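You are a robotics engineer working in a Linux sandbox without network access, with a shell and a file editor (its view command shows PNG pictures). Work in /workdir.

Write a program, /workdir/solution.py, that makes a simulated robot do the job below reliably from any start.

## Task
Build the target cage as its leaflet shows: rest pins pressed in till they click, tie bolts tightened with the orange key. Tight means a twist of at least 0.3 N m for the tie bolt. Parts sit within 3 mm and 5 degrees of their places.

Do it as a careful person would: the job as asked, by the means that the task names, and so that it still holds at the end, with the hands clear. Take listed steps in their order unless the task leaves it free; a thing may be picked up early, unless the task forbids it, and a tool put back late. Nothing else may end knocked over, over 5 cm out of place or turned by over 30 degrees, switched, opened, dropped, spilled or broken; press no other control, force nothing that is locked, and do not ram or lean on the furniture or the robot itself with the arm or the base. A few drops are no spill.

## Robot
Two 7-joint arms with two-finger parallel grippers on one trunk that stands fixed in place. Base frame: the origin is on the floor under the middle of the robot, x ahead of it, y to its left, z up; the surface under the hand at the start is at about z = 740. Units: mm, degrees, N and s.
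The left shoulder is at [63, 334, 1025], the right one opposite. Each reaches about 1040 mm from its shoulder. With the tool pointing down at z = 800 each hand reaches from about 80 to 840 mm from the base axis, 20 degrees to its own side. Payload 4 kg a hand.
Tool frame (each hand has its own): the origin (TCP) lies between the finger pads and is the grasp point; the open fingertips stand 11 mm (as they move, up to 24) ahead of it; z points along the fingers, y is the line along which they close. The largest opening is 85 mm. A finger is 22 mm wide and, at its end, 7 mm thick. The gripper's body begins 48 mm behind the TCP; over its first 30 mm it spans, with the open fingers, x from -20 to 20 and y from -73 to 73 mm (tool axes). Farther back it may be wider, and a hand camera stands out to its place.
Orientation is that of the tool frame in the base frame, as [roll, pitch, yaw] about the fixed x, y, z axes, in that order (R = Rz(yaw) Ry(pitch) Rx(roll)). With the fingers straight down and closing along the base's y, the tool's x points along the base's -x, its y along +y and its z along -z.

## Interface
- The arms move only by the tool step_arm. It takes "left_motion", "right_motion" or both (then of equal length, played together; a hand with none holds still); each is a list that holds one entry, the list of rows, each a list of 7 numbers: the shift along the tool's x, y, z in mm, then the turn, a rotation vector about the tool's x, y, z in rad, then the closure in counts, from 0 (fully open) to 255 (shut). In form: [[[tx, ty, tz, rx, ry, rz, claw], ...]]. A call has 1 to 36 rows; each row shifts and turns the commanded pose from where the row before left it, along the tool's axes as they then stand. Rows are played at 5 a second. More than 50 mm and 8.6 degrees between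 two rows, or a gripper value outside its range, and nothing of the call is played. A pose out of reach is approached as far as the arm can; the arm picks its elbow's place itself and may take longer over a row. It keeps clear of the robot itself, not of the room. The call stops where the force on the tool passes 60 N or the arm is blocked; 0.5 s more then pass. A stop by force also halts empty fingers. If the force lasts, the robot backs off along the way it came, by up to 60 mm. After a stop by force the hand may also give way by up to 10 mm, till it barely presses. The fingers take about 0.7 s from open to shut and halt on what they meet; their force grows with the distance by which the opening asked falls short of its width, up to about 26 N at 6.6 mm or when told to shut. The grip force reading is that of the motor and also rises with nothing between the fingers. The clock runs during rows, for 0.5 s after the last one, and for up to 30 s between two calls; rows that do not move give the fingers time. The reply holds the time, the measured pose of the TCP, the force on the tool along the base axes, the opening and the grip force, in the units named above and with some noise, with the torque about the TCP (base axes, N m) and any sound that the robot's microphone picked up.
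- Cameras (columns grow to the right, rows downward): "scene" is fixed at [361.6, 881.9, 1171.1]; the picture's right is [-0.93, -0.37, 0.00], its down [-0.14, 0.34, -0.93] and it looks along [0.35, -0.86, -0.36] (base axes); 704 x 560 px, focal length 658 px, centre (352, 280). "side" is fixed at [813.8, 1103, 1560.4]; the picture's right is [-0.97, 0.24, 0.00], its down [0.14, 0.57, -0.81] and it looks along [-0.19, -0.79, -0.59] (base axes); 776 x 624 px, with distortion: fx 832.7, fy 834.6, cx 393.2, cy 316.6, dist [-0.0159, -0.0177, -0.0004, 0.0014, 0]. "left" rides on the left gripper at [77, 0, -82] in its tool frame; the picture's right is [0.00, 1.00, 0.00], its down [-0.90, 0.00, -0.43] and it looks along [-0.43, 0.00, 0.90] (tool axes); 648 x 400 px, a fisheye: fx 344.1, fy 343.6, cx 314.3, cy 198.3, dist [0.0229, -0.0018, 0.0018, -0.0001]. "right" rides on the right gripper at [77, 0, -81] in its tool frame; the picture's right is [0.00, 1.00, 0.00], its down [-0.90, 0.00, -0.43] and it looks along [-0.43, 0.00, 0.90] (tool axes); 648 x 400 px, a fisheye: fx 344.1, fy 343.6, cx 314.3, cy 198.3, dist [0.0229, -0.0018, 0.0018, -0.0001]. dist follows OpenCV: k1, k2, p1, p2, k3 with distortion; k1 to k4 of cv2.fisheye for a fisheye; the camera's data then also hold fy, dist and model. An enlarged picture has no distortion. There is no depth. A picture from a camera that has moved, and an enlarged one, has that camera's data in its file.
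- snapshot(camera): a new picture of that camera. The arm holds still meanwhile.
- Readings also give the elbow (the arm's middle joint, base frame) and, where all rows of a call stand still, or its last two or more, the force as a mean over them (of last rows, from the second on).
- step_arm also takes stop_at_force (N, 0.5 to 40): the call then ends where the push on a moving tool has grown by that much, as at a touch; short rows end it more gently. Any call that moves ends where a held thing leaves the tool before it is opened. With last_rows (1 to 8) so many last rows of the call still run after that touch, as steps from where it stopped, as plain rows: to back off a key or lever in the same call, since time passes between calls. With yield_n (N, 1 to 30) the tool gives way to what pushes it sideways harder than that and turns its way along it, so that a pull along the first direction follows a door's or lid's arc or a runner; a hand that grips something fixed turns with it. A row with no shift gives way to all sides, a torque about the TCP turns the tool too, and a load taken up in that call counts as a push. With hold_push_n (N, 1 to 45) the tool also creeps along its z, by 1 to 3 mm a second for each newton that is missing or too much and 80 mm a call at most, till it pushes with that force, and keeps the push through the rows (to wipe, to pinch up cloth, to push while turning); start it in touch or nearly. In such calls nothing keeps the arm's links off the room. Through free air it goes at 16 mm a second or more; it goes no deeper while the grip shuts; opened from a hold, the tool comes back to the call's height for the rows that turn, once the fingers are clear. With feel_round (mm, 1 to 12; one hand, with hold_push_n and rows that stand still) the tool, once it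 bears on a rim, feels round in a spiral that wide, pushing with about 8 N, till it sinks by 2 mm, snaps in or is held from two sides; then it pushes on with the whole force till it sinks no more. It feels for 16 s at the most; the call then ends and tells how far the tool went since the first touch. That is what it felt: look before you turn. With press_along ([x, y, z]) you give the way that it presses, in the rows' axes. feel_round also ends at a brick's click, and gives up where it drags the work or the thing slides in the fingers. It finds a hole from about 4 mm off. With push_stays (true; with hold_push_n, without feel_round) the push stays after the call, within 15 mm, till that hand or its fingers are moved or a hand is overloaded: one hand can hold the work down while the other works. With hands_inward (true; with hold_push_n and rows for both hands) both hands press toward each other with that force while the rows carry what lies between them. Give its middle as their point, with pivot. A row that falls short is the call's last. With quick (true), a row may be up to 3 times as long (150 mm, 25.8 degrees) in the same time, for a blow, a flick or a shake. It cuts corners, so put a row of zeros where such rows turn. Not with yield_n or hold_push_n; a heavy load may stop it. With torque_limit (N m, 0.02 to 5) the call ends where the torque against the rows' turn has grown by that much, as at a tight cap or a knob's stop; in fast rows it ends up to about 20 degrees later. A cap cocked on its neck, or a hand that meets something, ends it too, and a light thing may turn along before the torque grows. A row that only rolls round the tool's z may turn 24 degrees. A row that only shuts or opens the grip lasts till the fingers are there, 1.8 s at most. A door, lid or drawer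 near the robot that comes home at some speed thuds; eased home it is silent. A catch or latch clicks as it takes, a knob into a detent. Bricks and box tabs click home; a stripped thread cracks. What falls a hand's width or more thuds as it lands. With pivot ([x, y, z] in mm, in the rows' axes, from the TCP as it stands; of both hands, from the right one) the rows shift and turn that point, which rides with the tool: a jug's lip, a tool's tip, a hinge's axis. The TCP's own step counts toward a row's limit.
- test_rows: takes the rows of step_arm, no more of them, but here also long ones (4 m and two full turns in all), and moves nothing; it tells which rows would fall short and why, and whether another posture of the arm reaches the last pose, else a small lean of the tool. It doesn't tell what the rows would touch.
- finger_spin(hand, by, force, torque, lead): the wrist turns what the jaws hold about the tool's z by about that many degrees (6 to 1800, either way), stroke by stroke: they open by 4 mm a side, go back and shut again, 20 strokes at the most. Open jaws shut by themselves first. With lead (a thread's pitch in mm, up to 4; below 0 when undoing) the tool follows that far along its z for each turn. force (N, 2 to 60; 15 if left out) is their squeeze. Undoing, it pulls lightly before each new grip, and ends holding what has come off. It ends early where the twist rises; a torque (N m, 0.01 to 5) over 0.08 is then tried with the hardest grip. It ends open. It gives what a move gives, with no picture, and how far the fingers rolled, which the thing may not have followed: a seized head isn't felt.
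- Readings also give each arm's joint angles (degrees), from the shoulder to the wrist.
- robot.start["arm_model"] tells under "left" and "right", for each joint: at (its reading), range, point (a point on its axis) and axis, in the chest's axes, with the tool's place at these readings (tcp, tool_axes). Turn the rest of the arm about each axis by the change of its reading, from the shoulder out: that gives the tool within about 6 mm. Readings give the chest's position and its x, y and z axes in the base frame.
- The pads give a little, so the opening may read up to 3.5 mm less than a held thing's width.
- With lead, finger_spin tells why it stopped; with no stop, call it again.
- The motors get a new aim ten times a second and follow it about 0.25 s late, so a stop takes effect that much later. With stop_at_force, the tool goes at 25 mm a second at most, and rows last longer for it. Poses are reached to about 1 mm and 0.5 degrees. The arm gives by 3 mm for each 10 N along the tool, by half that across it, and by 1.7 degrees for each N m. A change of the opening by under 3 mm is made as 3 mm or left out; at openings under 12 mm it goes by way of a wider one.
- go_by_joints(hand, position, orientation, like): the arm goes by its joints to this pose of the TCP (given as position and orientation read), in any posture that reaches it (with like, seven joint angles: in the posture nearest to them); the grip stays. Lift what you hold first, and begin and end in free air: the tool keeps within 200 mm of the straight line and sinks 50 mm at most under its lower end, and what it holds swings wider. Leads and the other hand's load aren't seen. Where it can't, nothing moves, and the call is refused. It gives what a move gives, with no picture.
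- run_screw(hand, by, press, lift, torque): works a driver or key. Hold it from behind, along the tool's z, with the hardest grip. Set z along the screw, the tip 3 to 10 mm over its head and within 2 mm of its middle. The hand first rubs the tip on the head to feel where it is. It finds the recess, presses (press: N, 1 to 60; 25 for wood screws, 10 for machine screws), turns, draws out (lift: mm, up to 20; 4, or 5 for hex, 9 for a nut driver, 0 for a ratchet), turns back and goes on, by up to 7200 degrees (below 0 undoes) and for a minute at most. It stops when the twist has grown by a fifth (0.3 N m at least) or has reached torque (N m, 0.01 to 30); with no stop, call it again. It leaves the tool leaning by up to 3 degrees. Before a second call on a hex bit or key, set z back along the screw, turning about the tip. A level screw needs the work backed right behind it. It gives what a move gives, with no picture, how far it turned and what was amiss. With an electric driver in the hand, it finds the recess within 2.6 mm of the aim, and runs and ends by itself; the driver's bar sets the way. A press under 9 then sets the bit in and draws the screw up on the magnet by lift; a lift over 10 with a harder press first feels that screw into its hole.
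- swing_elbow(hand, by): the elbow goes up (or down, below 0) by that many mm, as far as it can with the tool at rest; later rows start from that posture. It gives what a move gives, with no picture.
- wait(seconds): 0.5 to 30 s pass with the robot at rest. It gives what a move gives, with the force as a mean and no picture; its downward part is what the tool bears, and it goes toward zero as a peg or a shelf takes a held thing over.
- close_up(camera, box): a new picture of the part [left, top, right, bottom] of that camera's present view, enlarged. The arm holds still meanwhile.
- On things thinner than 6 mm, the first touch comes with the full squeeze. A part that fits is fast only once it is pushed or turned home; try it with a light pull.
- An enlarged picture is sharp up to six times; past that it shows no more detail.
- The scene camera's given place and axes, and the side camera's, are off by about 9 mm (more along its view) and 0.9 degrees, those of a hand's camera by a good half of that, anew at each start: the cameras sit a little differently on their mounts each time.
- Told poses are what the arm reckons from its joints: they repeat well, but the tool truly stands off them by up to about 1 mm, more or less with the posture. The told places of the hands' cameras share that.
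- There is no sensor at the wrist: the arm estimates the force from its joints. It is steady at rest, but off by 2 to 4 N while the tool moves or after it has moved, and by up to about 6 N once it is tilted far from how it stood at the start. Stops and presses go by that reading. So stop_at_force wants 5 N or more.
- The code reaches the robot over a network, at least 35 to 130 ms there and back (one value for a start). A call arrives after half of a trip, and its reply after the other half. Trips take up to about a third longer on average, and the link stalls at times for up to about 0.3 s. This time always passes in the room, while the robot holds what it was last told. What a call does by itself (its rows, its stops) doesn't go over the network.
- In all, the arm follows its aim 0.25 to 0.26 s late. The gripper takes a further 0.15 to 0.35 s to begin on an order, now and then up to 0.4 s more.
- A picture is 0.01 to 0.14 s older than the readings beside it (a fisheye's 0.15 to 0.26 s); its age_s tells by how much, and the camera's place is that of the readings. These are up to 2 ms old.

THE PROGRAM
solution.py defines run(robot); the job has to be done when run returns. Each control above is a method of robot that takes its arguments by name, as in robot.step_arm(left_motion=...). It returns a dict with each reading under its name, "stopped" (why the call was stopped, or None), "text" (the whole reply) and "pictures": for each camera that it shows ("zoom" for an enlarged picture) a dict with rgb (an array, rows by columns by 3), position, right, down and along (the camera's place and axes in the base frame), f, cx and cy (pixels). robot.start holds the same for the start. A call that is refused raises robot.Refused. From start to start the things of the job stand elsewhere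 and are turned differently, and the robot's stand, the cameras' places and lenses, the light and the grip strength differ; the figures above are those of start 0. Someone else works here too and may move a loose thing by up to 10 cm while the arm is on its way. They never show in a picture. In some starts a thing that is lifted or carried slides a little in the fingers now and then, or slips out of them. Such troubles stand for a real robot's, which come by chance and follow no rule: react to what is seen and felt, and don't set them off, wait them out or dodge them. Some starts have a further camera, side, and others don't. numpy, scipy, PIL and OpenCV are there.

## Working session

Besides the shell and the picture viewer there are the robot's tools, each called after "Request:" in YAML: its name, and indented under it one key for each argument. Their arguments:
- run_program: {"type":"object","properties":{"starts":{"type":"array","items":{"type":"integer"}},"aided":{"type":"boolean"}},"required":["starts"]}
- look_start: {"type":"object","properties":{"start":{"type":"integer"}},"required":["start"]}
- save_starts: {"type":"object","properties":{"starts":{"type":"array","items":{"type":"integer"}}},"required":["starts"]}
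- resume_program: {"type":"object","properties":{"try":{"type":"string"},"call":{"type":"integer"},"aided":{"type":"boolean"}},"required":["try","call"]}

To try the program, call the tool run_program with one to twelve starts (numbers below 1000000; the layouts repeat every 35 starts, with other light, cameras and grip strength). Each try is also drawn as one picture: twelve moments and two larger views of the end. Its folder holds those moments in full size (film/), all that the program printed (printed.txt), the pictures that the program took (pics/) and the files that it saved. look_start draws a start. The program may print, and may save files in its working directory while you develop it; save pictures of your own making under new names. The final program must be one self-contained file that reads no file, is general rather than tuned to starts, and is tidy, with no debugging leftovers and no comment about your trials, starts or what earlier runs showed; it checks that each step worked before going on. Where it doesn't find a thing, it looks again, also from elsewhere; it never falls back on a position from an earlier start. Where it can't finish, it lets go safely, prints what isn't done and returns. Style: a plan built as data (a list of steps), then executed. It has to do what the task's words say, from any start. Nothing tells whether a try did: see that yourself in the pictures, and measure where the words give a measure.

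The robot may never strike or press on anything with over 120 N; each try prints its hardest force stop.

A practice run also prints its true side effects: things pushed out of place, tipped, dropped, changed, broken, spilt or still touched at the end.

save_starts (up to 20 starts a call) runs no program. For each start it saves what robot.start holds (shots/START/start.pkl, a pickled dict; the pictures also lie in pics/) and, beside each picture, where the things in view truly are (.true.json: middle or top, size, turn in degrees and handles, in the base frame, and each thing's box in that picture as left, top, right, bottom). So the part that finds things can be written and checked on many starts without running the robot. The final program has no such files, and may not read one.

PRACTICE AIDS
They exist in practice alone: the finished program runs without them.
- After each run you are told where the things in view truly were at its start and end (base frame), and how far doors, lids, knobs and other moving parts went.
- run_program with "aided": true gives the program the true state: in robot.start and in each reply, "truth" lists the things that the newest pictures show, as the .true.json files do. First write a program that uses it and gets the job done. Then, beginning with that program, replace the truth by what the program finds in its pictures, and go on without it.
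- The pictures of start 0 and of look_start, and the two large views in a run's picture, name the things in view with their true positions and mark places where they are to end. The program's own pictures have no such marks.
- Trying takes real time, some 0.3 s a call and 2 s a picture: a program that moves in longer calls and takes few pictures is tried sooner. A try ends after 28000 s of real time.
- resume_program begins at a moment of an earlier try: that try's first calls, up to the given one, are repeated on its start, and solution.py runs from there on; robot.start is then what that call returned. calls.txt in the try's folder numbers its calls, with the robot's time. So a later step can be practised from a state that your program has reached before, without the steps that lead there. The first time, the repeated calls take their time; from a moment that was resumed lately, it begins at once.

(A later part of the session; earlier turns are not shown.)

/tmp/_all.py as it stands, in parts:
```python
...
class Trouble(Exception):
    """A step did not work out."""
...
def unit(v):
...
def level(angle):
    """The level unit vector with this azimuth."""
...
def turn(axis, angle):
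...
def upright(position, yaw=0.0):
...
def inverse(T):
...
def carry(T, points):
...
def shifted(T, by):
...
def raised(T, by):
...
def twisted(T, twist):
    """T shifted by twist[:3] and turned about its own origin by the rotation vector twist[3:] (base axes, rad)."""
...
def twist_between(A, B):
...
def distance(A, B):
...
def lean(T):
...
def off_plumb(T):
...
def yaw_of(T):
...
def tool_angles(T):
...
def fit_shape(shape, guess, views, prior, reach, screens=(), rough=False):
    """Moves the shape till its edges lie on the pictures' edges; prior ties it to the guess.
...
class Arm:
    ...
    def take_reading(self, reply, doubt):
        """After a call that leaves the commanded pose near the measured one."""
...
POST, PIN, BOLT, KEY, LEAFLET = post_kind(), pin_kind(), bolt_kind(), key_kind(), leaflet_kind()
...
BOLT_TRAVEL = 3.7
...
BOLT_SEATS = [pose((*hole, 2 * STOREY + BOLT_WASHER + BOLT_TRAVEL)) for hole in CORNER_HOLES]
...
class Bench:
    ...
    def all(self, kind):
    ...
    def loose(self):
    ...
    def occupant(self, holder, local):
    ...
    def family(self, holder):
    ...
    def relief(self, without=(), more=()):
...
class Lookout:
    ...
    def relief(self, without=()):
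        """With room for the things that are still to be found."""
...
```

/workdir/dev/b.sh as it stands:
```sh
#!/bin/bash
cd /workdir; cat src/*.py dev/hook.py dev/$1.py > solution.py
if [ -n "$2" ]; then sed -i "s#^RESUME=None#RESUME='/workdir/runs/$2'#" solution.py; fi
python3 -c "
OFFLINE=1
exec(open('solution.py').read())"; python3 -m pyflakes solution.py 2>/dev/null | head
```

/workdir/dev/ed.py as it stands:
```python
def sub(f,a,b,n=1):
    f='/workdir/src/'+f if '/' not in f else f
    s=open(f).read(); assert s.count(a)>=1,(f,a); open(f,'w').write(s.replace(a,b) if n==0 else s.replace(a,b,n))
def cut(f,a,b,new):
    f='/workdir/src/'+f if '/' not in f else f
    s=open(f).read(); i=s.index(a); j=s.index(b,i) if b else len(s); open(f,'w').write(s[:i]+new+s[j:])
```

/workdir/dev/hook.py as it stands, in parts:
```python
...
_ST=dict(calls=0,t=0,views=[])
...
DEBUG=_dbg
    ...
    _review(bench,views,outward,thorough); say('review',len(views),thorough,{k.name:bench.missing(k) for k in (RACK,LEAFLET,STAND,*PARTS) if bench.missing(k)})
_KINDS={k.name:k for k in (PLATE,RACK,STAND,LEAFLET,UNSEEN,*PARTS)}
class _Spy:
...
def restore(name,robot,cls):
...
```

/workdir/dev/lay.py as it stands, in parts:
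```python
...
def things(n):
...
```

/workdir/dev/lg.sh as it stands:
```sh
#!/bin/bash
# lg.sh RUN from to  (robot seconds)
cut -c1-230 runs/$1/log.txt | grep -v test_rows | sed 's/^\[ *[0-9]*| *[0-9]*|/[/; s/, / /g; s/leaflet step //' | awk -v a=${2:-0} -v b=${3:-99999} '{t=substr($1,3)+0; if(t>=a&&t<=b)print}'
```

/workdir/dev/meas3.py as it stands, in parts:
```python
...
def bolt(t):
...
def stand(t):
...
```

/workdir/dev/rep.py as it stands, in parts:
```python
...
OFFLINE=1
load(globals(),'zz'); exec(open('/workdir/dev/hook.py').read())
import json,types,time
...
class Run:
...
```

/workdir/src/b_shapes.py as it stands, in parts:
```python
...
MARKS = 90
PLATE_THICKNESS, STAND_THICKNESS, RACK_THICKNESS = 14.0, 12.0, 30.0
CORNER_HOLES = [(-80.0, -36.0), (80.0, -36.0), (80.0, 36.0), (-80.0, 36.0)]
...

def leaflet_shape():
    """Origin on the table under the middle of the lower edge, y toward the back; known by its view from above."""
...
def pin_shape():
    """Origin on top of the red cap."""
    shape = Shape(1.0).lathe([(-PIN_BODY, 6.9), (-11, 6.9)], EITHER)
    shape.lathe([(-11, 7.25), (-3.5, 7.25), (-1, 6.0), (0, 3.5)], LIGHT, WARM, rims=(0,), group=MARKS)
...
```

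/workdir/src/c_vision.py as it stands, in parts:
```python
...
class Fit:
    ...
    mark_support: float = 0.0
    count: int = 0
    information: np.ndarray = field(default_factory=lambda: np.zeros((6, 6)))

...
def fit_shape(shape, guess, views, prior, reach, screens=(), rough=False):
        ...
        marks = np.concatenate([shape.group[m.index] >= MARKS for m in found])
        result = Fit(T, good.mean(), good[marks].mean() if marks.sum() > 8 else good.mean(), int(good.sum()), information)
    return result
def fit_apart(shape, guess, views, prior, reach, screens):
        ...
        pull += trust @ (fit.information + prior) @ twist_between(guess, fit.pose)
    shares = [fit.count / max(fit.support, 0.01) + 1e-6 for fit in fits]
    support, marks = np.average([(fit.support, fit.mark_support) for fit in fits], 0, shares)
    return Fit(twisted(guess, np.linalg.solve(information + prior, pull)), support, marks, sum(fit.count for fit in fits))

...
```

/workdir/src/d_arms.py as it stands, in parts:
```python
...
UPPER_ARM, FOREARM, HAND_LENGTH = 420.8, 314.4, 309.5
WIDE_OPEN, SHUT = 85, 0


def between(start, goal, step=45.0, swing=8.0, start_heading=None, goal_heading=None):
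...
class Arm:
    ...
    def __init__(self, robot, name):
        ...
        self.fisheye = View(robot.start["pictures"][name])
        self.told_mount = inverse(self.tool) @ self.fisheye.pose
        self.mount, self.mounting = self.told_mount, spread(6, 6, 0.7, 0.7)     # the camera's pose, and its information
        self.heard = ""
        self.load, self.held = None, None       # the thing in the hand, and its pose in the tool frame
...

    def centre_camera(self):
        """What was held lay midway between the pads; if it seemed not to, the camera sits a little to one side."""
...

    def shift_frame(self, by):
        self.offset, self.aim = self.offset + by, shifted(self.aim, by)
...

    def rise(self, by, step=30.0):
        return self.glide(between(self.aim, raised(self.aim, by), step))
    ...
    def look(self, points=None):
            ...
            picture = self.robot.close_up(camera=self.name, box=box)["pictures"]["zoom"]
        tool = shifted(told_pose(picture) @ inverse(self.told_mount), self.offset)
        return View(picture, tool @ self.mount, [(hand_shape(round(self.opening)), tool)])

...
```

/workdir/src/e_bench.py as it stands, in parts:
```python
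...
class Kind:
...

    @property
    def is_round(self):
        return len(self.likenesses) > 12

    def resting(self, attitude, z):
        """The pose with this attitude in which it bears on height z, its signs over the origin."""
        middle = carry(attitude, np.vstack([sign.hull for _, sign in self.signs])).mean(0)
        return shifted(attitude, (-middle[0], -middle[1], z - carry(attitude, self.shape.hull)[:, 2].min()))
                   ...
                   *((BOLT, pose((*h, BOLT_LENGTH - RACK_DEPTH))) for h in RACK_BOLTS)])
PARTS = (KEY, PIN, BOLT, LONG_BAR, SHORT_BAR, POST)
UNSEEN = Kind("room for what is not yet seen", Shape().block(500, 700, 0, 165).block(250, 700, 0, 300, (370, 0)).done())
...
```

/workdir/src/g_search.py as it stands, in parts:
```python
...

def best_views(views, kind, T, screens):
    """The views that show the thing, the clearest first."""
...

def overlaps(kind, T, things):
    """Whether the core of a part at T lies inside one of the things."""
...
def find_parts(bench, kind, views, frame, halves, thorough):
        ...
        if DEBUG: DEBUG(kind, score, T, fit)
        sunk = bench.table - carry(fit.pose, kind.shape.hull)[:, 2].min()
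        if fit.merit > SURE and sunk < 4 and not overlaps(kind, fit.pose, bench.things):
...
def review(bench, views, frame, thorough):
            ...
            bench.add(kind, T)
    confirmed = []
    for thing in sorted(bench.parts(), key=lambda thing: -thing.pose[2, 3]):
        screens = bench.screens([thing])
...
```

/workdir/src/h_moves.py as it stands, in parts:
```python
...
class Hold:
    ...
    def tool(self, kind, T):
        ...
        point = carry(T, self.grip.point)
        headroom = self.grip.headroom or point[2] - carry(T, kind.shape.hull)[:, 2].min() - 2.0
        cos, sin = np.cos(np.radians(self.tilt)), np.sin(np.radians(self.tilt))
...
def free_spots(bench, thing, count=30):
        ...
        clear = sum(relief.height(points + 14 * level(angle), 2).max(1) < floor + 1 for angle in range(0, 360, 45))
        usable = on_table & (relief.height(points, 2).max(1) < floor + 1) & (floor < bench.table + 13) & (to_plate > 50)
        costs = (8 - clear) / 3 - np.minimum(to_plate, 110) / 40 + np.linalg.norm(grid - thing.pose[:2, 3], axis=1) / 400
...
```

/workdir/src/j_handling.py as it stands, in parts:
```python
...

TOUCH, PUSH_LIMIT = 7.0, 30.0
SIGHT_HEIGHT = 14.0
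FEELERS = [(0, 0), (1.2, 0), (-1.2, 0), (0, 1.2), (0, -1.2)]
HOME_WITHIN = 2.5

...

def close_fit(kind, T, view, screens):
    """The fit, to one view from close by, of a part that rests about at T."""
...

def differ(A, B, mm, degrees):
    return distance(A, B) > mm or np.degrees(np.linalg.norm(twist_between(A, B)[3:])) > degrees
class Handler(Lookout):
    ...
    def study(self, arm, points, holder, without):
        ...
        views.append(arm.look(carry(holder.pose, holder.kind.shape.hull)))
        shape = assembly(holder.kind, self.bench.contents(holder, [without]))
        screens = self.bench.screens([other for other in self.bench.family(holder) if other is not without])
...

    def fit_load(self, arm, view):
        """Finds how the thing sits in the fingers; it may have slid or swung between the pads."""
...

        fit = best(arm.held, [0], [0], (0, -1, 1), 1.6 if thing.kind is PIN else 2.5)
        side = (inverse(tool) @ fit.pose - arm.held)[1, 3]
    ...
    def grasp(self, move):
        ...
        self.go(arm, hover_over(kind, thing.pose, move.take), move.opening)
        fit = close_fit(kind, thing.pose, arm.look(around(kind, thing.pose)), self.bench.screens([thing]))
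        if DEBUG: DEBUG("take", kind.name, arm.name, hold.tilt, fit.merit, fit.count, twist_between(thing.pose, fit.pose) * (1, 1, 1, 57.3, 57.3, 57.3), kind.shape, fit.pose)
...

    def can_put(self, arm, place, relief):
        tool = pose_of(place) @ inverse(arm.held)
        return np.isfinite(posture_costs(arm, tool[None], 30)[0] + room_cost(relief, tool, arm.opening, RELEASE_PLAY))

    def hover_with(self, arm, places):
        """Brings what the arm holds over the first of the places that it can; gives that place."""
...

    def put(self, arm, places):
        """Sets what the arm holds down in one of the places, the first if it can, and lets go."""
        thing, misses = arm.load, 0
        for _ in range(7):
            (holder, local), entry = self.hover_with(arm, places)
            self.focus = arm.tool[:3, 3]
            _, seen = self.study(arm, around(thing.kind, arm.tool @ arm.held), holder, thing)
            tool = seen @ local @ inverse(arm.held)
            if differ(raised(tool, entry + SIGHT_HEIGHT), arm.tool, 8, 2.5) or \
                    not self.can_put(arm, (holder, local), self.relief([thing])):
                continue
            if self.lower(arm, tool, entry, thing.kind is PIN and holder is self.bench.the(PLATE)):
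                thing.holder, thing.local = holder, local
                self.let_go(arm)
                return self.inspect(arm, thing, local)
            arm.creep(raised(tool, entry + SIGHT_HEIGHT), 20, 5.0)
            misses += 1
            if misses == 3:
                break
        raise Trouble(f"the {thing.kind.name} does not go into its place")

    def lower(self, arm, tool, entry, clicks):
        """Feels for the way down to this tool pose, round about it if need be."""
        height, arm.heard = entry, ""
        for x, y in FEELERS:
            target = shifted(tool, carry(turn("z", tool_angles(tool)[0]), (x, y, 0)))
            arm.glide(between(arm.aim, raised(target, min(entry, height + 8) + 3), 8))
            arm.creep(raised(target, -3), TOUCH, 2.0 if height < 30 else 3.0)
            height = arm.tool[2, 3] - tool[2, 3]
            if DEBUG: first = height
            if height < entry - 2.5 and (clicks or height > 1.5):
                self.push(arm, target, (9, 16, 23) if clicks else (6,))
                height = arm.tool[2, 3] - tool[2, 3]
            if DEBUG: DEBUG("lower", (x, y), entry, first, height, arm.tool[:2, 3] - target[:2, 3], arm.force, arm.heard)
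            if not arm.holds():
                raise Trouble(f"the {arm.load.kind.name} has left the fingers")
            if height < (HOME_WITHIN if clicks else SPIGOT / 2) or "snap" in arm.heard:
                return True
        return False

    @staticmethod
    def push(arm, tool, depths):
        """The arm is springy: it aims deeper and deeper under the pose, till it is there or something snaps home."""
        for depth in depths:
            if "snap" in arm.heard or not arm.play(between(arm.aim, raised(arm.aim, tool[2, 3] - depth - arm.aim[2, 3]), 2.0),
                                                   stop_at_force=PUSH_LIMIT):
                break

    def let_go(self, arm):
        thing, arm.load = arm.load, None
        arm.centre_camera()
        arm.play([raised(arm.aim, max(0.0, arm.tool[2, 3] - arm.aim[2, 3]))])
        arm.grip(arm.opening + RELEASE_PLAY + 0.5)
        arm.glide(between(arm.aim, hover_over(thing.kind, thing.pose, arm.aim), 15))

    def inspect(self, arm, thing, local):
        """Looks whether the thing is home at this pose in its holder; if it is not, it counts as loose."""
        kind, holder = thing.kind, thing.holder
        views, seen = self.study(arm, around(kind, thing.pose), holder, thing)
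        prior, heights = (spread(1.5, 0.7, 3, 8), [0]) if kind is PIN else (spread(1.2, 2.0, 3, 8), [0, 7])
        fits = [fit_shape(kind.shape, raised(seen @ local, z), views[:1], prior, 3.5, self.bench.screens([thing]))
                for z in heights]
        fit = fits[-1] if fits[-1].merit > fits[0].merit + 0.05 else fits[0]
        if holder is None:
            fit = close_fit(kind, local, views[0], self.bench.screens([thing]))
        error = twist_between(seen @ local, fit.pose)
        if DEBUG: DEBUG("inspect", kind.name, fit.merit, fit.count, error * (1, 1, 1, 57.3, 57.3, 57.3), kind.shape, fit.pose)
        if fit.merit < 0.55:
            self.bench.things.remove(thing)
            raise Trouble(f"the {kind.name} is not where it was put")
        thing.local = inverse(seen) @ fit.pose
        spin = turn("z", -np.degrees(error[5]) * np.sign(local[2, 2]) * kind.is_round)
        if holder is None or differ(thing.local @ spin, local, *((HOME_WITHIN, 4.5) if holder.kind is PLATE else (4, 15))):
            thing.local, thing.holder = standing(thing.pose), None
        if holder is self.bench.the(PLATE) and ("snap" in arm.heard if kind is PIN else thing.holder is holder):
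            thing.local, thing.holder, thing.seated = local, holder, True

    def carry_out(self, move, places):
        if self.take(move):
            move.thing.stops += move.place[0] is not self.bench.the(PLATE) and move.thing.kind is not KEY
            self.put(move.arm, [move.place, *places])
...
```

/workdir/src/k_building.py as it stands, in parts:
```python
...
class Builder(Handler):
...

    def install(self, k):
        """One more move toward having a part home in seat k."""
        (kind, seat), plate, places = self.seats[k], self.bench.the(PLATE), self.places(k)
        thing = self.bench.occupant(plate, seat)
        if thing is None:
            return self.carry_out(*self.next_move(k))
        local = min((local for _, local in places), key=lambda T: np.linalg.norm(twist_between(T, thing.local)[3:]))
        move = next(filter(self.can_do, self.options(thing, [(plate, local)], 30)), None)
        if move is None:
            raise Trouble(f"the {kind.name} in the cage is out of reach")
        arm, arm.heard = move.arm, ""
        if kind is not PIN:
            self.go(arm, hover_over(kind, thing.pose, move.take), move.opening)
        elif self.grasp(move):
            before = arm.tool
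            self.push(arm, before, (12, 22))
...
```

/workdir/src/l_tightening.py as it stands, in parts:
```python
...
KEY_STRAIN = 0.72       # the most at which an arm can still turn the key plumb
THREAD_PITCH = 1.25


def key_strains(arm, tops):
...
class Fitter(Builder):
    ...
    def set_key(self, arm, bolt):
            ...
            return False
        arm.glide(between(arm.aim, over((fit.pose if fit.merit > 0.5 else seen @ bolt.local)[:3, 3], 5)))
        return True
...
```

```bash
cd /workdir/dev; cat > p.py <<'E'
from ed import *
# 1: tool pose from the readings
sub('d_arms.py','''        self.told_mount = inverse(self.tool) @ self.fisheye.pose
        self.mount, self.mounting = self.told_mount, spread(6, 6, 0.7, 0.7)     # the camera's pose, and its information
''','''        self.mount = inverse(self.tool) @ self.fisheye.pose     # the camera's pose in the tool frame
        self.mounting = spread(6, 6, 0.7, 0.7)                  # how well that is known
''')
cut('d_arms.py','    def centre_camera','    def shift_frame','')
sub('d_arms.py','''        tool = shifted(told_pose(picture) @ inverse(self.told_mount), self.offset)
        return View(picture, tool @ self.mount, [(hand_shape(round(self.opening)), tool)])''','''        return View(picture, self.tool @ self.mount, [(hand_shape(round(self.opening)), self.tool)])''')
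sub('d_arms.py','''    @property
    def is_resting''','''    @property
    def twist(self):
        """The torque on the tool about the plumb line, in N m."""
        return self.reading[self.name + "_torque"][2]

    @property
    def is_resting''')
sub('j_handling.py','        arm.centre_camera()\n','')
# 4: Fit.shown
sub('c_vision.py','''    count: int = 0
    information''','''    count: int = 0      # edge points that were found
    shown: int = 0      # those that should be
    information''')
sub('c_vision.py','''        result = Fit(T, good.mean(), good[marks].mean() if marks.sum() > 8 else good.mean(), int(good.sum()), information)''',
'''        mark_support = good[marks].mean() if marks.sum() > 8 else good.mean()
        result = Fit(T, good.mean(), mark_support, int(good.sum()), len(good), information)''')
sub('c_vision.py','''    shares = [fit.count / max(fit.support, 0.01) + 1e-6 for fit in fits]
    support, marks = np.average([(fit.support, fit.mark_support) for fit in fits], 0, shares)
    return Fit(twisted(guess, np.linalg.solve(information + prior, pull)), support, marks, sum(fit.count for fit in fits))''',
'''    supports = np.average([(fit.support, fit.mark_support) for fit in fits], 0, [fit.shown + 1e-6 for fit in fits])
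    counts = np.sum([(fit.count, fit.shown) for fit in fits], 0)
    return Fit(twisted(guess, np.linalg.solve(information + prior, pull)), *supports, *counts)''')
# 6
sub('b_shapes.py','14.0, 12.0, 30.0','14.0, 14.0, 30.0')
sub('h_moves.py','floor < bench.table + 13','floor < bench.table + STAND_THICKNESS + 1')
# 7
sub('b_shapes.py','''def leaflet_shape():''','''def tray_shape():
    """Origin on the table under the middle; known by the edges of its rim."""
    half_x, half_y, height = 141, 121, 30
    shape = Shape(4.0, 1.0).loft([(0, rectangle(half_x, half_y, 12)), (height, rectangle(half_x, half_y, 12))], DARK)
    shape.solids, shape.rings = [], []
    for side in (1, -1):
        shape.block(half_x, 2, 0, height, (0, side * (half_y - 2))).block(2, half_y, 0, height, (side * (half_x - 2), 0))
    return shape.block(half_x, half_y, 0, 2).done()


def leaflet_shape():''')
sub('e_bench.py','''PARTS = (KEY''','''TRAY = Kind("tray", tray_shape())
TRAY_BESIDE_STAND = pose((-45, 229, -STAND_THICKNESS))
PARTS = (KEY''')
sub('g_search.py','''def overlaps(''','''def find_tray(bench, views):
    """Adds the tray, if the views show it beside the stand."""
    guesses = [bench.the(STAND).pose @ half @ TRAY_BESIDE_STAND for half in turns("z", (0, 180))]
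    fits = [recognise(TRAY, [guess], views, bench.screens(), spread(8, 0.3, 0.1, 3), 8.0) for guess in guesses]
    fit = max(fits, key=Fit.weight)
    if DEBUG: DEBUG("tray", fit.merit, fit.count, fit.pose[:3, 3])
    if fit.merit > 0.5:
        bench.add(TRAY, upright((*fit.pose[:2, 3], bench.table), yaw_of(fit.pose)))


def overlaps(''')
sub('g_search.py','''    confirmed = []
''','''    if bench.the(STAND) and not bench.the(TRAY):
        find_tray(bench, views)
    confirmed = []
''')
sub('/workdir/dev/hook.py','(PLATE,RACK,STAND,LEAFLET,UNSEEN,*PARTS)','(PLATE,RACK,STAND,TRAY,LEAFLET,UNSEEN,*PARTS)')
E
python3 p.py; cat t21.py; cat mock.py | head -80
```

```text
from rep import *
import rep
for name in sys.argv[1:]:
    r=Run(name); V=[r.view(k) for k in range(10,20)]
    b=Bench(); b.table=r.b.table; b.add(PLATE,r.L.home); log=[]
    def D(k,*a):
        if isinstance(k,Kind) and a[0]: log.append((k,a[0],a[2]))
    rep.DEBUG=D
    for th in (False,True):
        t0=time.time(); review(b,V,r.L.bench_frame(),th); miss={k.name:b.missing(k) for k in (RACK,LEAFLET,STAND,*PARTS) if b.missing(k)}
        print(name,th,miss,'%.0fs'%(time.time()-t0),end=' | ')
        if not miss: break
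    T=[np.array(t['centre']) for t in lay.things(r.n%35) if 'post' in t['name']]
    ok=lambda f:min(np.linalg.norm(f.pose[:3,3]-c) for c in T)<6
    print('true',sorted(float(round(f.merit,2)) for k,s,f in log if k is POST and ok(f) and f.merit>.5)[:4],'false',sorted(float(round(f.merit,2)) for k,s,f in log if k is POST and not ok(f))[-2:])
"""Planner mock: no vision, no physics."""
from rep import *
import rep,sys,time
class MockRobot:
    class Refused(Exception): pass
def _play(self,poses,opening=None,**k):
    self.asked_opening=self.asked_opening if opening is None else opening
    self.aim=poses[-1]; R=self.reading=dict(self.reading)
    R[self.name+'_position']=self.aim[:3,3]-self.offset; R[self.name+'_orientation']=Rotation.from_matrix(self.aim[:3,:3]).as_euler('xyz',degrees=True)
    R[self.name+'_joint angles']=[0,22,0,83,0,85,-self.side*wrap(tool_angles(self.aim)[0]-azimuth(self.aim[:3,3]-self.shoulder))]
    R[self.name+'_grip_width']=self.asked_opening if self.asked_opening else self.mock_width; R['stopped']=None
    return True
Arm.play=_play; Arm.can_follow=lambda s,p:True; Arm.swing_to=lambda s,g:s.play([g]); Arm.look=lambda s,p=None:None
class Mock(Fitter):
    def study(s,arm,points,holder,without): return [None],np.eye(4) if holder is None else holder.pose
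    def grasp(s,move):
        arm,thing=move.arm,move.thing
        s.go(arm,hover_over(thing.kind,thing.pose,move.take),move.opening); arm.mock_width=move.hold.grip.width
        arm.play([move.take],SHUT); arm.load,arm.held=thing,move.hold.held(thing.pose,move.take); s.focus=thing.pose[:3,3]
        s.note=f'{thing.kind.name} {arm.name[0]} {thing.pose[:2,3].round()} lean {off_plumb(thing.pose):.0f} tilt {move.hold.tilt:.0f} w {move.hold.grip.width:.0f}+{move.opening-move.hold.grip.width:.0f} cost {move.cost:.1f}'
        return True
    def lower(s,arm,tool,entry,clicks): arm.play([tool]); return True
    def inspect(s,arm,thing,local):
        thing.seated=thing.holder is s.bench.the(PLATE); s.n+=1
        if s.loud>1 or (s.loud and not thing.seated): print('   ',s.note,'->',thing.holder.kind.name if thing.holder else 'table',thing.pose[:2,3].round())
        s.costs.append(float(s.note.split()[-1]))
    def turn_key(s,arm,bolt):
        top=bolt.pose[:3,3]; tool=tool_pose((0,0,0),azimuth(top-arm.shoulder)); s.go(arm,shifted(tool,top+UP*14-carry(tool@arm.held,KEY_TIP))); bolt.tight=True
        if s.loud>1: print('    tight',arm.name,key_strains(arm,top[None]))
    def slide_cage(s,goals):
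        a=s.bench.the(PLATE).pose; Fitter.slide_cage(s,goals); d=(twist_between(a,s.bench.the(PLATE).pose)[[0,1,5]]*(1,1,57.3)).round().astype(int); s.slides.append(d.tolist())
        if s.loud: print('    slide',d,s.note)
rep.check_fixture=lambda *a:True
def mock(d,name='bench.pkl',loud=1,draw=None):
    d=sorted(glob.glob(f'/workdir/runs/{d}'))[0]
    if name=='first': name=min(glob.glob('ck*.pkl',root_dir=d),key=lambda f:int(f[2:-4]))
    m=restore(d+'/'+name,MockRobot(),Mock); m.loud,m.n,m.slides,m.costs,m.bad_takes=loud,0,[],[],[]; rep.DEBUG=None
    for a in m.arms: a.load=None; a.mock_width=20; a.rest=tool_pose(a.shoulder+(360,302*a.side,55),40*a.side); a.play([a.rest],85); a.held=np.eye(4)
    for t in m.bench.loose():
        sunk=m.bench.table-carry(t.pose,t.kind.shape.hull)[:,2].min()
        if t.holder is None and sunk>-3: t.pose=raised(t.pose,sunk)
    plan=make_plan(m); t=time.process_time(); res='ok'; slow=0
    try:
        while step:=next((s for s in plan if not s.is_done()),None):
            if not step.moves_left: raise Trouble('loops')
            step.moves_left-=1; t1=time.process_time(); step.advance(); slow=max(slow,time.process_time()-t1)
    except Trouble as e: res=f'FAIL {step.title}: {e}'
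    print(os.path.basename(d),res,'moves',m.n,'slides',m.slides,'worst %.1f'%max(m.costs,default=0),'cpu %.0f slowest %.0f'%(time.process_time()-t,slow),flush=True)
    return m
def plan_view(m,tools=(),sc=1.1):
    b=m.bench; c=m.home[:3,3]; im=np.full((int(560*sc),int(860*sc),3),255,np.uint8)
    px=lambda P:np.c_[(430-(P[:,1]-c[1]-50))*sc,(260-(P[:,0]-c[0]))*sc].astype(np.int32)
    cv2.polylines(im,[cv2.convexHull(px(np.vstack(b.ground)))],True,(200,255,200),1)
    for t in sorted(b.things,key=lambda t:t.pose[2,3]):
        for k in t.kind.shape.corners: cv2.polylines(im,[cv2.convexHull(px(carry(t.pose,k)))],True,(0,0,0) if t.kind.grips else (160,160,160),1)
    for T,w in tools:
        for k in hand_shape(round(w)).corners: cv2.polylines(im,[cv2.convexHull(px(carry(T,k)))],True,(0,0,255),1)
    return im
if __name__=='__main__':
    ims=[plan_view(mock(d,'first',loud=int(sys.argv[1])),sc=0.75) for d in sys.argv[2:]]
    mont(ims,'/workdir/v/a.png',3,.7)
```

View /workdir/start0/pics/000_side.png

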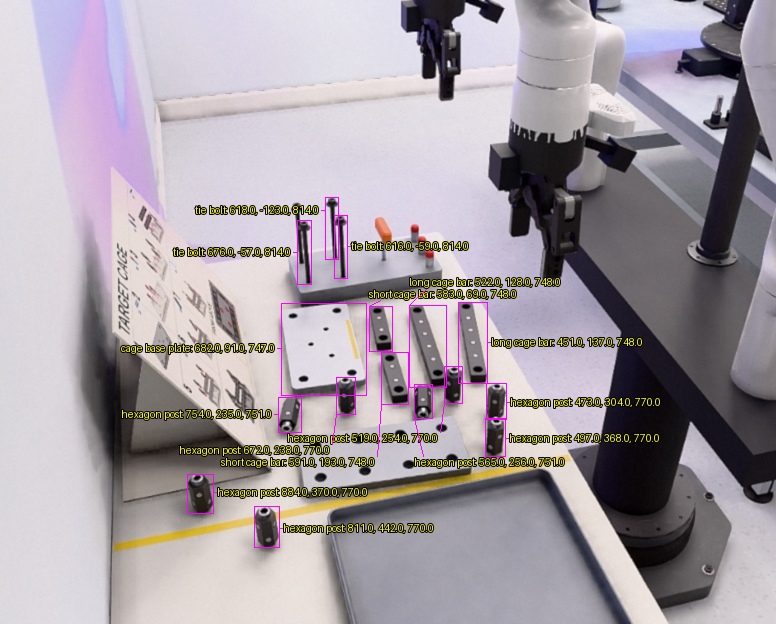

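```bash
cd /workdir/dev; cat > p.py <<'E'
from ed import *
f='j_handling.py'
sub(f,'FEELERS = [(0, 0), (1.2, 0), (-1.2, 0), (0, 1.2), (0, -1.2)]\n','FEELERS = [np.zeros(3), np.zeros(3), *(1.2 * level(np.array([0, 180, 90, 270]))), *(2.2 * level(np.array([45, 225, 135, 315])))]\n')
cut(f,'def close_fit','def differ','''def close_fit(kind, T, view, screens, supports):
    """The fit, to one view from close by, of a part that rests about at T, on one of the supports' heights."""
    prior = spread(3, 0.5 if kind is PIN else 1.0, 2, 8)
    fit = max((fit_shape(kind.shape, T, [view], prior, reach, screens) for reach in (3.0, 7.0)), key=Fit.weight)
    if fit.merit > 0.82:
        return fit
    T = shifted(T, fit.pose[:3, 3] - T[:3, 3])
    middle, sight = pose(carry(T, kind.signs[0][1].hull.mean(0))), unit(T[:3, 3] - view.eye)
    spins = turns("z", (0,) if kind.is_round and off_plumb(T) < 10 else (-7, 7, -14, 14))
    guesses = [middle @ spin @ inverse(middle) @ T for spin in spins] + [T @ double for double in kind.doubles if kind is POST]
    fit = max([fit, *(fit_shape(kind.shape, guess, [view], prior, 3.0, screens) for guess in guesses)], key=Fit.weight)
    if fit.merit > 0.78:
        return fit
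    guesses = [middle @ tip @ inverse(middle) @ fit.pose for axis in "xy" for tip in turns(axis, (-4, 4, -12, 12, -25, 25))]
    guesses += [shifted(fit.pose, sight * far) for far in (-8, -4, 4, 8)]
    other = max((fit_shape(kind.shape, guess, [view], spread(4, 4, 6, 10), 3.0, screens) for guess in guesses), key=Fit.weight)
    sunk = min(np.array(supports) - lowest(kind, other.pose), key=abs)
    other = fit_shape(kind.shape, shifted(other.pose, sight * sunk / sight[2] * (abs(sunk) < 6)), [view], prior, 2.0, screens)
    return other if other.merit > fit.merit + 0.05 and other.count > fit.count else fit


''')
sub('g_search.py','''def best_views(''','''def lowest(kind, T):
    return carry(T, kind.shape.hull)[:, 2].min()


def best_views(''')
sub('g_search.py','bench.table - carry(fit.pose, kind.shape.hull)[:, 2].min()','bench.table - lowest(kind, fit.pose)')
sub('h_moves.py','point[2] - carry(T, kind.shape.hull)[:, 2].min() - 2.0','point[2] - lowest(kind, T) - 2.0')
sub(f,'''close_fit(kind, thing.pose, arm.look(around(kind, thing.pose)), self.bench.screens([thing]))''','''close_fit(self.bench, thing, thing.pose, arm.look(around(kind, thing.pose)))''')
sub(f,'''def close_fit(kind, T, view, screens, supports):
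    """The fit, to one view from close by, of a part that rests about at T, on one of the supports' heights."""
''','''def close_fit(bench, thing, T, view):
    """The fit, to one view from close by, of a part that rests about at T; it may be turned a little, or lean."""
    kind, screens = thing.kind, bench.screens([thing])
''')
sub(f,'min(np.array(supports) - lowest(kind, other.pose), key=abs)','min(np.array([bench.table, lowest(kind, thing.pose)]) - lowest(kind, other.pose), key=abs)')
cut(f,'        shape = assembly(holder.kind','    def fit_load','''        shown = [thing for thing in self.bench.family(holder) if thing is not without and thing.kind is not PIN]
        shape = assembly(holder.kind, [(thing.kind, thing.local) for thing in shown if thing is not holder])
        fit = fit_shape(shape, holder.pose, views, spread(3, 0.7, 0.25, 2), 4.0, self.bench.screens(shown))
        if DEBUG: DEBUG("holder", holder.kind.name, fit.merit, fit.count, fit.shown, fit.pose[:3, 3] - holder.pose[:3, 3], yaw_of(fit.pose), lean(fit.pose), shape, fit.pose)
        if fit.merit > 0.55:
            holder.pose = upright((*fit.pose[:2, 3], holder.pose[2, 3]), yaw_of(fit.pose))
            return views, fit.pose
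        if fit.shown > 60:
            raise Trouble(f"the {holder.kind.name} is not where it was")
        return views, holder.pose

''')
cut(f,'    def can_put','    def hover_with','''    def can_put(self, arm, place, relief):
        tool = raised(pose_of(place) @ inverse(arm.held), 2.5)
        return np.isfinite(posture_costs(arm, tool[None], 30)[0] + room_cost(relief, tool, arm.opening, RELEASE_PLAY))

''')
cut(f,'    def put(self','    def carry_out','''    def put(self, arm, places):
        """Sets what the arm holds down in one of the places, the first if it can, and lets go; it feels round about if need be."""
        thing, feelers = arm.load, list(FEELERS)
        for _ in range(len(FEELERS) + 4):
            (holder, local), entry = self.hover_with(arm, places)
            self.focus = arm.tool[:3, 3]
            _, seen = self.study(arm, around(thing.kind, arm.tool @ arm.held), holder, thing)
            tool = seen @ local @ inverse(arm.held)
            if differ(raised(tool, entry + SIGHT_HEIGHT), arm.tool, 8, 2.5) or \\
                    not self.can_put(arm, (holder, local), self.relief([thing])):
                continue
            tool = shifted(tool, carry(turn("z", tool_angles(tool)[0]), feelers.pop(0)))
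            if self.lower(arm, tool, entry, thing.kind is PIN and holder is self.bench.the(PLATE)):
                thing.holder, thing.local = holder, local
                self.let_go(arm)
                return self.inspect(arm, thing, local)
            arm.creep(raised(tool, entry + SIGHT_HEIGHT), 20, 5.0)
            if not feelers or holder is None:
                break
        raise Trouble(f"the {thing.kind.name} does not go into its place")

    def lower(self, arm, tool, entry, clicks):
        """Lowers what the arm holds to this tool pose; False if it meets something on the way, or nothing there."""
        arm.heard = ""
        arm.glide(between(arm.aim, raised(tool, entry + 3), 8))
        arm.creep(raised(tool, -3), TOUCH, 2.0 if entry < 30 else 3.0)
        height = arm.tool[2, 3] - tool[2, 3]
        if DEBUG: first = height
        if -4 < height < entry - 2.5 and (clicks or height > 1.5):
            arm.push(tool[2, 3] - np.arange(2, 27 if clicks else 7, 4))
            height = arm.tool[2, 3] - tool[2, 3]
        if DEBUG: DEBUG("lower", entry, first, height, arm.tool[:2, 3] - tool[:2, 3], arm.force, arm.heard)
        if not arm.holds():
            raise Trouble(f"the {arm.load.kind.name} has left the fingers")
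        return "snap" in arm.heard if clicks else -4 < height < SPIGOT / 2

    def let_go(self, arm):
        thing, arm.load = arm.load, None
        arm.play([raised(arm.aim, max(0.0, arm.tool[2, 3] - arm.aim[2, 3]))])
        arm.grip(arm.opening + RELEASE_PLAY + 0.5)
        arm.glide(between(arm.aim, hover_over(thing.kind, thing.pose, arm.aim), 15))

    def inspect(self, arm, thing, local):
        """Looks whether the thing is home at this pose in its holder; if it is not, it counts as loose."""
        kind, holder = thing.kind, thing.holder
        views, seen = self.study(arm, around(kind, thing.pose), holder, thing)
        in_cage = holder is self.bench.the(PLATE)
        if in_cage:
            prior, screens = spread(1.2, 0.7 if kind is PIN else 2.0, 3, 8), self.bench.screens([thing])
            home, high = (fit_shape(kind.shape, raised(seen @ local, z), views[:1], prior, 3.5, screens) for z in (0, SPIGOT))
            fit = high if high.merit > home.merit + 0.05 else home
        else:
            fit = close_fit(self.bench, thing, seen @ local, views[0])
        error = twist_between(seen @ local, fit.pose)
        if DEBUG: DEBUG("inspect", kind.name, fit.merit, fit.count, error * (1, 1, 1, 57.3, 57.3, 57.3), kind.shape, fit.pose)
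        if in_cage and kind is PIN:
            thing.seated = "snap" in arm.heard
            return
        if fit.merit < 0.55:
            self.bench.things.remove(thing)
            raise Trouble(f"the {kind.name} is not where it was put")
        thing.local = inverse(seen) @ fit.pose
        spin = turn("z", -np.degrees(error[5]) * np.sign(local[2, 2]) * kind.is_round)
        if holder is None or differ(thing.local @ spin, local, *((HOME_WITHIN, 4.5) if in_cage else (8, 20))):
            thing.local, thing.holder = standing(thing.pose), None
        elif in_cage:
            thing.local, thing.seated = local, True

''')
sub(f,'''        fit = best(arm.held, [0], [0], (0, -1, 1), 1.6 if thing.kind is PIN else 2.5)''','''        fit = best(arm.held, (0, -3, 3) if thing.kind is PIN else [0], [0], (0, -1, 1), 1.6 if thing.kind is PIN else 2.5)''')
sub('d_arms.py','''    def rise(self''','''    def push(self, heights):
        """Aims at one height after the other, till something snaps home, and eases off; it steers against the arm's give."""
        aim, tool = self.aim, self.tool
        for height in heights:
            goal = twisted(self.aim, -1.5 * twist_between(tool, self.tool) * (1, 1, 0, 1, 1, 1))
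            goal[2, 3] = min(goal[2, 3], height)
            went_on = self.play(between(self.aim, goal, 2.5), stop_at_force=PUSH_LIMIT)
            if DEBUG: DEBUG("push", self.tool[2, 3] - heights[0] - 2, twist_between(tool, self.tool)[[0, 1, 3, 4]] * (1, 1, 57.3, 57.3), self.force, self.heard)
            if not went_on or "snap" in self.heard or self.force[2] > PUSH_LIMIT:
                break
        self.play(between(self.aim, raised(aim, self.tool[2, 3] - aim[2, 3]), 8))

    def rise(self''')
sub('d_arms.py','WIDE_OPEN, SHUT = 85, 0\n','WIDE_OPEN, SHUT = 85, 0\nTOUCH, PUSH_LIMIT = 7.0, 30.0       # N\n')
sub(f,'TOUCH, PUSH_LIMIT = 7.0, 30.0\n','')
sub('b_shapes.py','shape = Shape(1.0).lathe([(-PIN_BODY','shape = Shape(1.0, 0.6).lathe([(-PIN_BODY')
cut('k_building.py','    def install',None,'''    def install(self, k):
        """One more move toward having a part home in seat k; what was merely found there is seen from close by, or set in anew."""
        (kind, seat), plate, places = self.seats[k], self.bench.the(PLATE), self.places(k)
        thing = self.bench.occupant(plate, seat)
        if thing is None:
            return self.carry_out(*self.next_move(k))
        local = min((local for _, local in places), key=lambda T: np.linalg.norm(twist_between(T, thing.local)[3:]))
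        move = next(filter(self.can_do, self.options(thing, [(plate, local)], 30)), None)
        if move is None:
            raise Trouble(f"the {kind.name} in the cage is out of reach")
        if kind is PIN:
            return self.carry_out(move, places)
        self.go(move.arm, hover_over(kind, thing.pose, move.take), move.opening)
        return self.inspect(move.arm, thing, local)
''')
E
python3 p.py; cd ..; dev/b.sh e9
```

```text
(no output)
```

```bash
cd /workdir/dev; cat > p.py <<'E'
from ed import *
f='j_handling.py'
cut(f,'        if in_cage and kind is PIN:','    def carry_out','''        clicked = in_cage and kind is PIN and "snap" in arm.heard
        if fit.merit < (0.35 if clicked else 0.55):
            self.bench.things.remove(thing)
            raise Trouble(f"the {kind.name} is not where it was put")
        thing.local = inverse(seen) @ fit.pose
        spin = turn("z", -np.degrees(error[5]) * np.sign(local[2, 2]) * kind.is_round)
        if clicked or (in_cage and not differ(thing.local @ spin, local, HOME_WITHIN, 4.5)):
            thing.local, thing.seated = local, True
        elif holder is None or in_cage or differ(thing.local @ spin, local, 8, 20):
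            thing.local, thing.holder = standing(thing.pose), None

''')
f='l_tightening.py'
sub(f,'seen @ bolt.local)[:3, 3], 5)))','seen @ bolt.local)[:3, 3], 6)))')
sub(f,'THREAD_PITCH = 1.25\n','THREAD_PITCH = 1.25\nTIGHT, FIRM = 0.37, 0.5     # N m: the least twist that counts, with a margin for the reading, and the twist aimed at\n')
cut(f,'    def turn_key',None,'''    @staticmethod
    def roll_key(arm, angle):
        """Turns the key about its shaft; gives the twist that the arm then reads."""
        tip = pose(carry(arm.held, KEY_TIP))
        arm.play([arm.aim @ tip @ turn("z", angle) @ inverse(tip)])
        return arm.twist

    def try_bolt(self, arm, idle_twist):
        """With the key in the bolt's head: turns on in small steps, as far as the grip allows; gives the twist borne."""
        arm.creep(raised(arm.aim, -10), TOUCH)
        opening, borne = arm.opening, 0.0
        for _ in range(20):
            borne = max(borne, self.roll_key(arm, 3) - idle_twist)
            if DEBUG: DEBUG("roll", arm.twist - idle_twist, arm.opening - opening, arm.force, twist_between(arm.aim, arm.tool)[[2, 5]] * (1, 57.3), arm.reading[arm.name + "_joint angles"][6], arm.reading["stopped"] or "", arm.heard)
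            if borne > FIRM or arm.opening > opening + 1.5 or arm.reading["stopped"]:
                break
        for _ in range(4):
            if self.roll_key(arm, -3) - idle_twist < 0.05:
                break
        return borne

    def turn_key(self, arm, bolt):
        if not self.set_key(arm, bolt):
            return self.stow_key()
        self.roll_key(arm, -4)
        if DEBUG: DEBUG("idle", arm.twist)
        idle_twist = self.roll_key(arm, 4)
        if DEBUG: DEBUG("idle", arm.twist)
        reply = arm.take_reading(self.robot.run_screw(hand=arm.name, by=1500, press=10, lift=5, torque=0.45), 1.0)
        if DEBUG: DEBUG("screw", reply["text"].replace("\\n", " | "))
        if not arm.holds():
            raise Trouble("the key has left the fingers")
        sunk = reply.get("turned", 0) / 360 * THREAD_PITCH
        bolt.local = raised(bolt.local, -min(sunk, bolt.local[2, 3] - BOLT_SEATS[0][2, 3] + BOLT_TRAVEL))
        if reply["stopped"] and "no recess" not in reply["stopped"]:
            if DEBUG: DEBUG("ck")
            bolt.tight = self.try_bolt(arm, idle_twist) > TIGHT
        arm.rise(12, 4)
''')
E
python3 p.py; cd ..; dev/b.sh e9; dev/lg.sh 021_start12 1000 1200 | cut -c1-230 | head -40; grep -h "screw" runs/021_start12/log.txt | tail -2
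```

```text
[t1043|c568|v139] screw t: 1043.2 | left_position: [423.1 636.2 1079.9] | left_orientation: [179.9 0.2 40.2] | left_force: [0.6 1.0 -0.6] | left_torque: [-0.16 0.05 -0.05] | left_grip_width: 85.3 | left_finger_fo
[t1045|c569|v139] STEP tighten the tie bolt at 80 36
[t1052|c572|v140] load key 0.95 99 [0.09 0.06 -0.06 -0.03 0.04 0.03]
[t1052|c573|v141] holder plate 0.94 1766 [0.11 -0.02 0.09] -136.18 0.04 | err [-0.7 -1.7 -0.5] -136.0 0
[t1052|c573|v141] bolt 0.59 61 [-0.03 0.08 0.05] tip [0.2 0.16 92.75] 0.2
[t1105|c575|v141]   ! run_screw None the twist has grown
[t1105|c575|v141] screw t: 1105.4 | left_position: [423.1 636.2 1079.9] | left_orientation: [179.9 0.1 40.2] | left_force: [1.5 2.3 0.6] | left_torque: [-0.38 0.23 -0.13] | left_grip_width: 85.3 | left_finger_for
[t1105|c575|v141] CK
[t1107|c576|v141] STEP tighten the tie bolt at -80 -36
[t1112|c579|v142] load key 0.91 93 [0.12 0.03 -0.14 -0.04 0.11 -0.02]
[t1112|c580|v143] holder plate 0.91 1857 [0.7 -0.64 -0.03] -136.15 0.05 | err [-0.0 -2.4 -0.6] -136.0 0
[t1112|c580|v143] bolt 0.61 67 [-0.23 0.11 0.08] tip [0.47 0.26 92.61] 0.19
[t1172|c582|v143] screw t: 1171.5 | left_position: [423.1 636.2 1079.9] | left_orientation: [179.9 0.2 40.2] | left_force: [-0.3 1.7 -0.7] | left_torque: [-0.24 -0.02 -0.11] | left_grip_width: 85.3 | left_finger_
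[t1173|c583|v143] STEP tighten the tie bolt at -80 -36
[t1179|c586|v144] load key 0.9 93 [0.09 0.1 -0.1 0.07 0.15 0.04]
[t1179|c587|v145] holder plate 0.91 1871 [0.11 0.13 -0.01] -136.18 0.04 | err [0.1 -2.2 -0.6] -136.0 0
[t1179|c587|v145] bolt 0.53 59 [-0.16 0.01 0.05] tip [0.78 0.25 92.51] 0.16
[2861|  76|t1345|c603|v149]   ! run_screw None the twist has grown
[2861|  76|t1345|c603|v149] screw t: 1344.8 | left_position: [422.9, 636.1, 1080.0] | left_orientation: [179.9, 0.1, 40.2] | left_force: [-0.6, 2.1, -0.1] | left_torque: [-0.33, -0.09, -0.12] | left_grip_width: 85.3 | left_finger_force: 0.1 | left_joint angles: [-33.7, 22.6, 10.6, 71.9, -4.2, 86.0, 3.6] | left_elbow: [192.1, 425.1, 1413.0] | right_position: [462.3, -555.0, 974.3] | right_orientation: [179.8, -0.3, 42.9] | right_force: [0.9, 0.0, 1.5] | right_torque: [-0.03, -0.04, 0.09] | right_grip_width: 16.0 | right_finger_force: 36.7 | right_joint angles: [-67.3, 40.0, -67.0, 88.1, 37.4, 76.6, 39.4] | right_elbow: [154.0, -579.1, 1351.1] | chest position: [0.1, -0.1, 1024.9] | chest axes: [[1.0, 0.0, 0.0], [0.0, 1.0, 0.0], [0.0, 0.0, 1.0]] | turned: 459.0 | stopped: the twist has grown
```

```bash
cd /workdir/dev; cat > t40.py <<'E'
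from rep import *
import sys,rep,re
from rep import _ST,_KINDS
rep.DEBUG=None
for d in sys.argv[1:]:
    r=Run(d); fits=list(_ST.get('fits',[]))
    cks=sorted(int(os.path.basename(f)[2:-4]) for f in glob.glob(r.d+'/ck*.pkl'))
    merits={int(m[0]):float(m[1]) for m in re.findall(r'\|v(\d+)\] take [a-z ]+ (?:left|right) [-\d.]+ ([\d.]+)',open(r.d+'/log.txt').read())}
    tr=[np.array(t['centre']) for t in lay.things(r.n%35)]
    for n,k,name,T in fits:
        if k!='take' or merits.get(n,1)>.8: continue
        c=max(x for x in cks if x<=r.views[n][4]); L=restore(r.d+f'/ck{c}.pkl',None,Fitter); b=L.bench
        th=min(b.all(_KINDS[name]),key=lambda t:distance(t.pose,T)); v=r.view(n); t0=time.time()
        f=close_fit(b,th,th.pose,v); mid=lambda P:carry(P,(th.kind.shape.hull.max(0)+th.kind.shape.hull.min(0))/2)
        e=lambda P:min((mid(P)-x for x in tr),key=np.linalg.norm).round(1)
        print(d,n,name,'old %.2f'%merits[n],e(T),'%.0f'%off_plumb(T),'new %.2f'%f.merit,f.count,e(f.pose),'%.0f'%off_plumb(f.pose),'%.1fs'%(time.time()-t0),flush=True)
E
(python3 t40.py 021_start{1,3,7,9,12,24,0,33} > /tmp/o1 2>&1 & python3 t40.py 020_start{2,5,6,9,12,15,17,18,20,25,28,33} > /tmp/o2 2>&1; wait); cat /tmp/o1 /tmp/o2
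```

```text
021_start1 29 rest pin old 0.61 [ 77.1 -73.3  32.3] 1 new 0.95 70 [ 77.2 -73.2  32.3] 1 0.0s
021_start1 34 rest pin old 0.54 [14.2  1.4 18. ] 1 new 0.98 70 [16.   0.5 25.1] 1 0.3s
021_start1 39 rest pin old 0.66 [14.4  1.5 18. ] 1 new 0.90 41 [14.4  1.5 18. ] 1 0.0s
021_start1 51 rest pin old 0.63 [ 77.3 -29.1  32.3] 0 new 0.90 94 [ 77.  -29.2  32.3] 1 0.0s
021_start1 65 rest pin old 0.54 [-15.7 -31.1  18. ] 0 new 0.94 44 [-15.7 -31.1  18. ] 0 0.0s
021_start1 70 rest pin old 0.57 [-15.5 -30.9  18. ] 0 new 0.93 43 [-15.5 -30.9  18. ] 0 0.0s
021_start7 109 post old 0.79 [ 56.7 -54.6  11. ] 1 new 0.79 86 [ 56.7 -54.6  11. ] 1 0.2s
021_start7 187 key old 0.53 [-82.2 -33.6 -26.6] 0 new 0.53 63 [-82.6 -33.6 -26.6] 0 0.4s
021_start7 192 key old 0.52 [-82.7 -33.7 -26.6] 0 new 0.53 62 [-82.7 -33.7 -26.6] 0 0.4s
021_start9 26 rest pin old 0.73 [ 46.4 -55.   11. ] 0 new 0.96 105 [ 46.4 -54.9  11.1] 0 0.0s
021_start9 31 rest pin old 0.65 [ 46.1 -98.8  11.1] 1 new 0.95 68 [ 46.1 -98.7  11.1] 1 0.0s
021_start9 36 rest pin old 0.62 [  46.3 -142.5   11.1] 0 new 0.94 66 [  46.4 -142.5   11. ] 0 0.0s
021_start9 41 post old 0.29 [-2.8 -3.5  2.7] 80 new 0.29 62 [-2.8 -3.5  2.7] 80 0.5s
021_start9 46 post old 0.28 [-0.8 -5.2  3.1] 87 new 0.90 147 [-0.7 -0.8  0.2] 63 0.5s
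021_start9 51 post old 0.22 [-1.6 -4.4  3.1] 88 new 0.22 54 [-1.6 -4.4  3.1] 88 0.6s
021_start9 56 post old 0.21 [-1.5 -4.8  3.2] 88 new 0.21 52 [-1.5 -4.8  3.2] 88 0.6s
021_start9 61 post old 0.18 [-0.4 -3.9  3.3] 88 new 0.90 143 [-0.9 -1.4 -0. ] 64 0.6s
021_start24 37 rest pin old 0.54 [-148.5  -20.3  -33.3] 0 new 0.85 61 [-148.5  -20.3  -33.3] 0 0.0s
021_start24 42 rest pin old 0.61 [-148.3  -20.5  -33.3] 0 new 0.84 76 [-148.3  -20.5  -33.3] 0 0.0s
021_start24 47 rest pin old 0.67 [-146.5  -40.4  -33.2] 1 new 0.89 95 [-146.5  -40.4  -33.3] 0 0.0s
021_start24 59 rest pin old 0.72 [-149.5    3.4  -33.2] 0 new 0.83 84 [-149.4    3.4  -33.3] 0 0.0s
021_start24 69 post old 0.52 [ 81.8 -43.8  -6.8] 90 new 0.52 95 [ 81.8 -43.8  -6.8] 90 0.6s
021_start0 37 rest pin old 0.73 [-151.5    8.7  -32.1] 0 new 0.95 103 [-151.6    8.7  -32.1] 0 0.0s
021_start0 42 rest pin old 0.66 [-151.5  -15.9  -32.1] 1 new 0.89 98 [-151.5  -15.9  -32.1] 1 0.0s
021_start0 47 rest pin old 0.57 [-13.4  33.6  19.4] 0 new 0.95 107 [-11.2  32.3  26.2] 2 0.3s
021_start0 52 rest pin old 0.60 [-13.2  33.4  19.4] 0 new 0.75 91 [-13.2  33.4  19.4] 0 0.3s
021_start0 55 rest pin old 0.47 [-14.5  33.4  19.4] 0 new 0.70 82 [-14.5  33.4  19.4] 0 0.3s
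021_start0 60 rest pin old 0.53 [-14.   33.2  19.4] 1 new 0.92 101 [-12.3  31.9  26.6] 2 0.3s
021_start0 65 rest pin old 0.56 [-14.   32.7  19.4] 0 new 0.91 100 [-11.6  31.8  26.9] 2 0.3s
021_start0 70 rest pin old 0.52 [-13.8  33.3  19.4] 1 new 0.68 80 [-14.2  33.7  19.4] 1 0.3s
021_start33 39 rest pin old 0.68 [17.8 -2.3 17.9] 0 new 0.80 40 [17.8 -2.4 17.9] 0 0.1s
021_start33 47 rest pin old 0.70 [113.2   7.4  32.8] 0 new 0.94 104 [113.2   7.4  32.8] 0 0.0s
021_start33 52 rest pin old 0.56 [ -8.9 -38.7  17.8] 1 new 0.71 78 [ -8.9 -38.8  17.8] 1 0.3s
021_start33 57 rest pin old 0.74 [ -8.1 -37.8  22.5] 0 new 0.88 94 [ -8.2 -37.8  22.5] 0 0.0s
021_start33 98 post old 0.74 [ 0.5 -3.2 -2.2] 0 new 0.74 78 [ 0.5 -3.2 -2.2] 0 0.5s
021_start33 118 post old 0.79 [ 0.1 -1.6 -0.1] 90 new 0.79 150 [ 0.1 -1.6 -0.1] 90 0.3s
```

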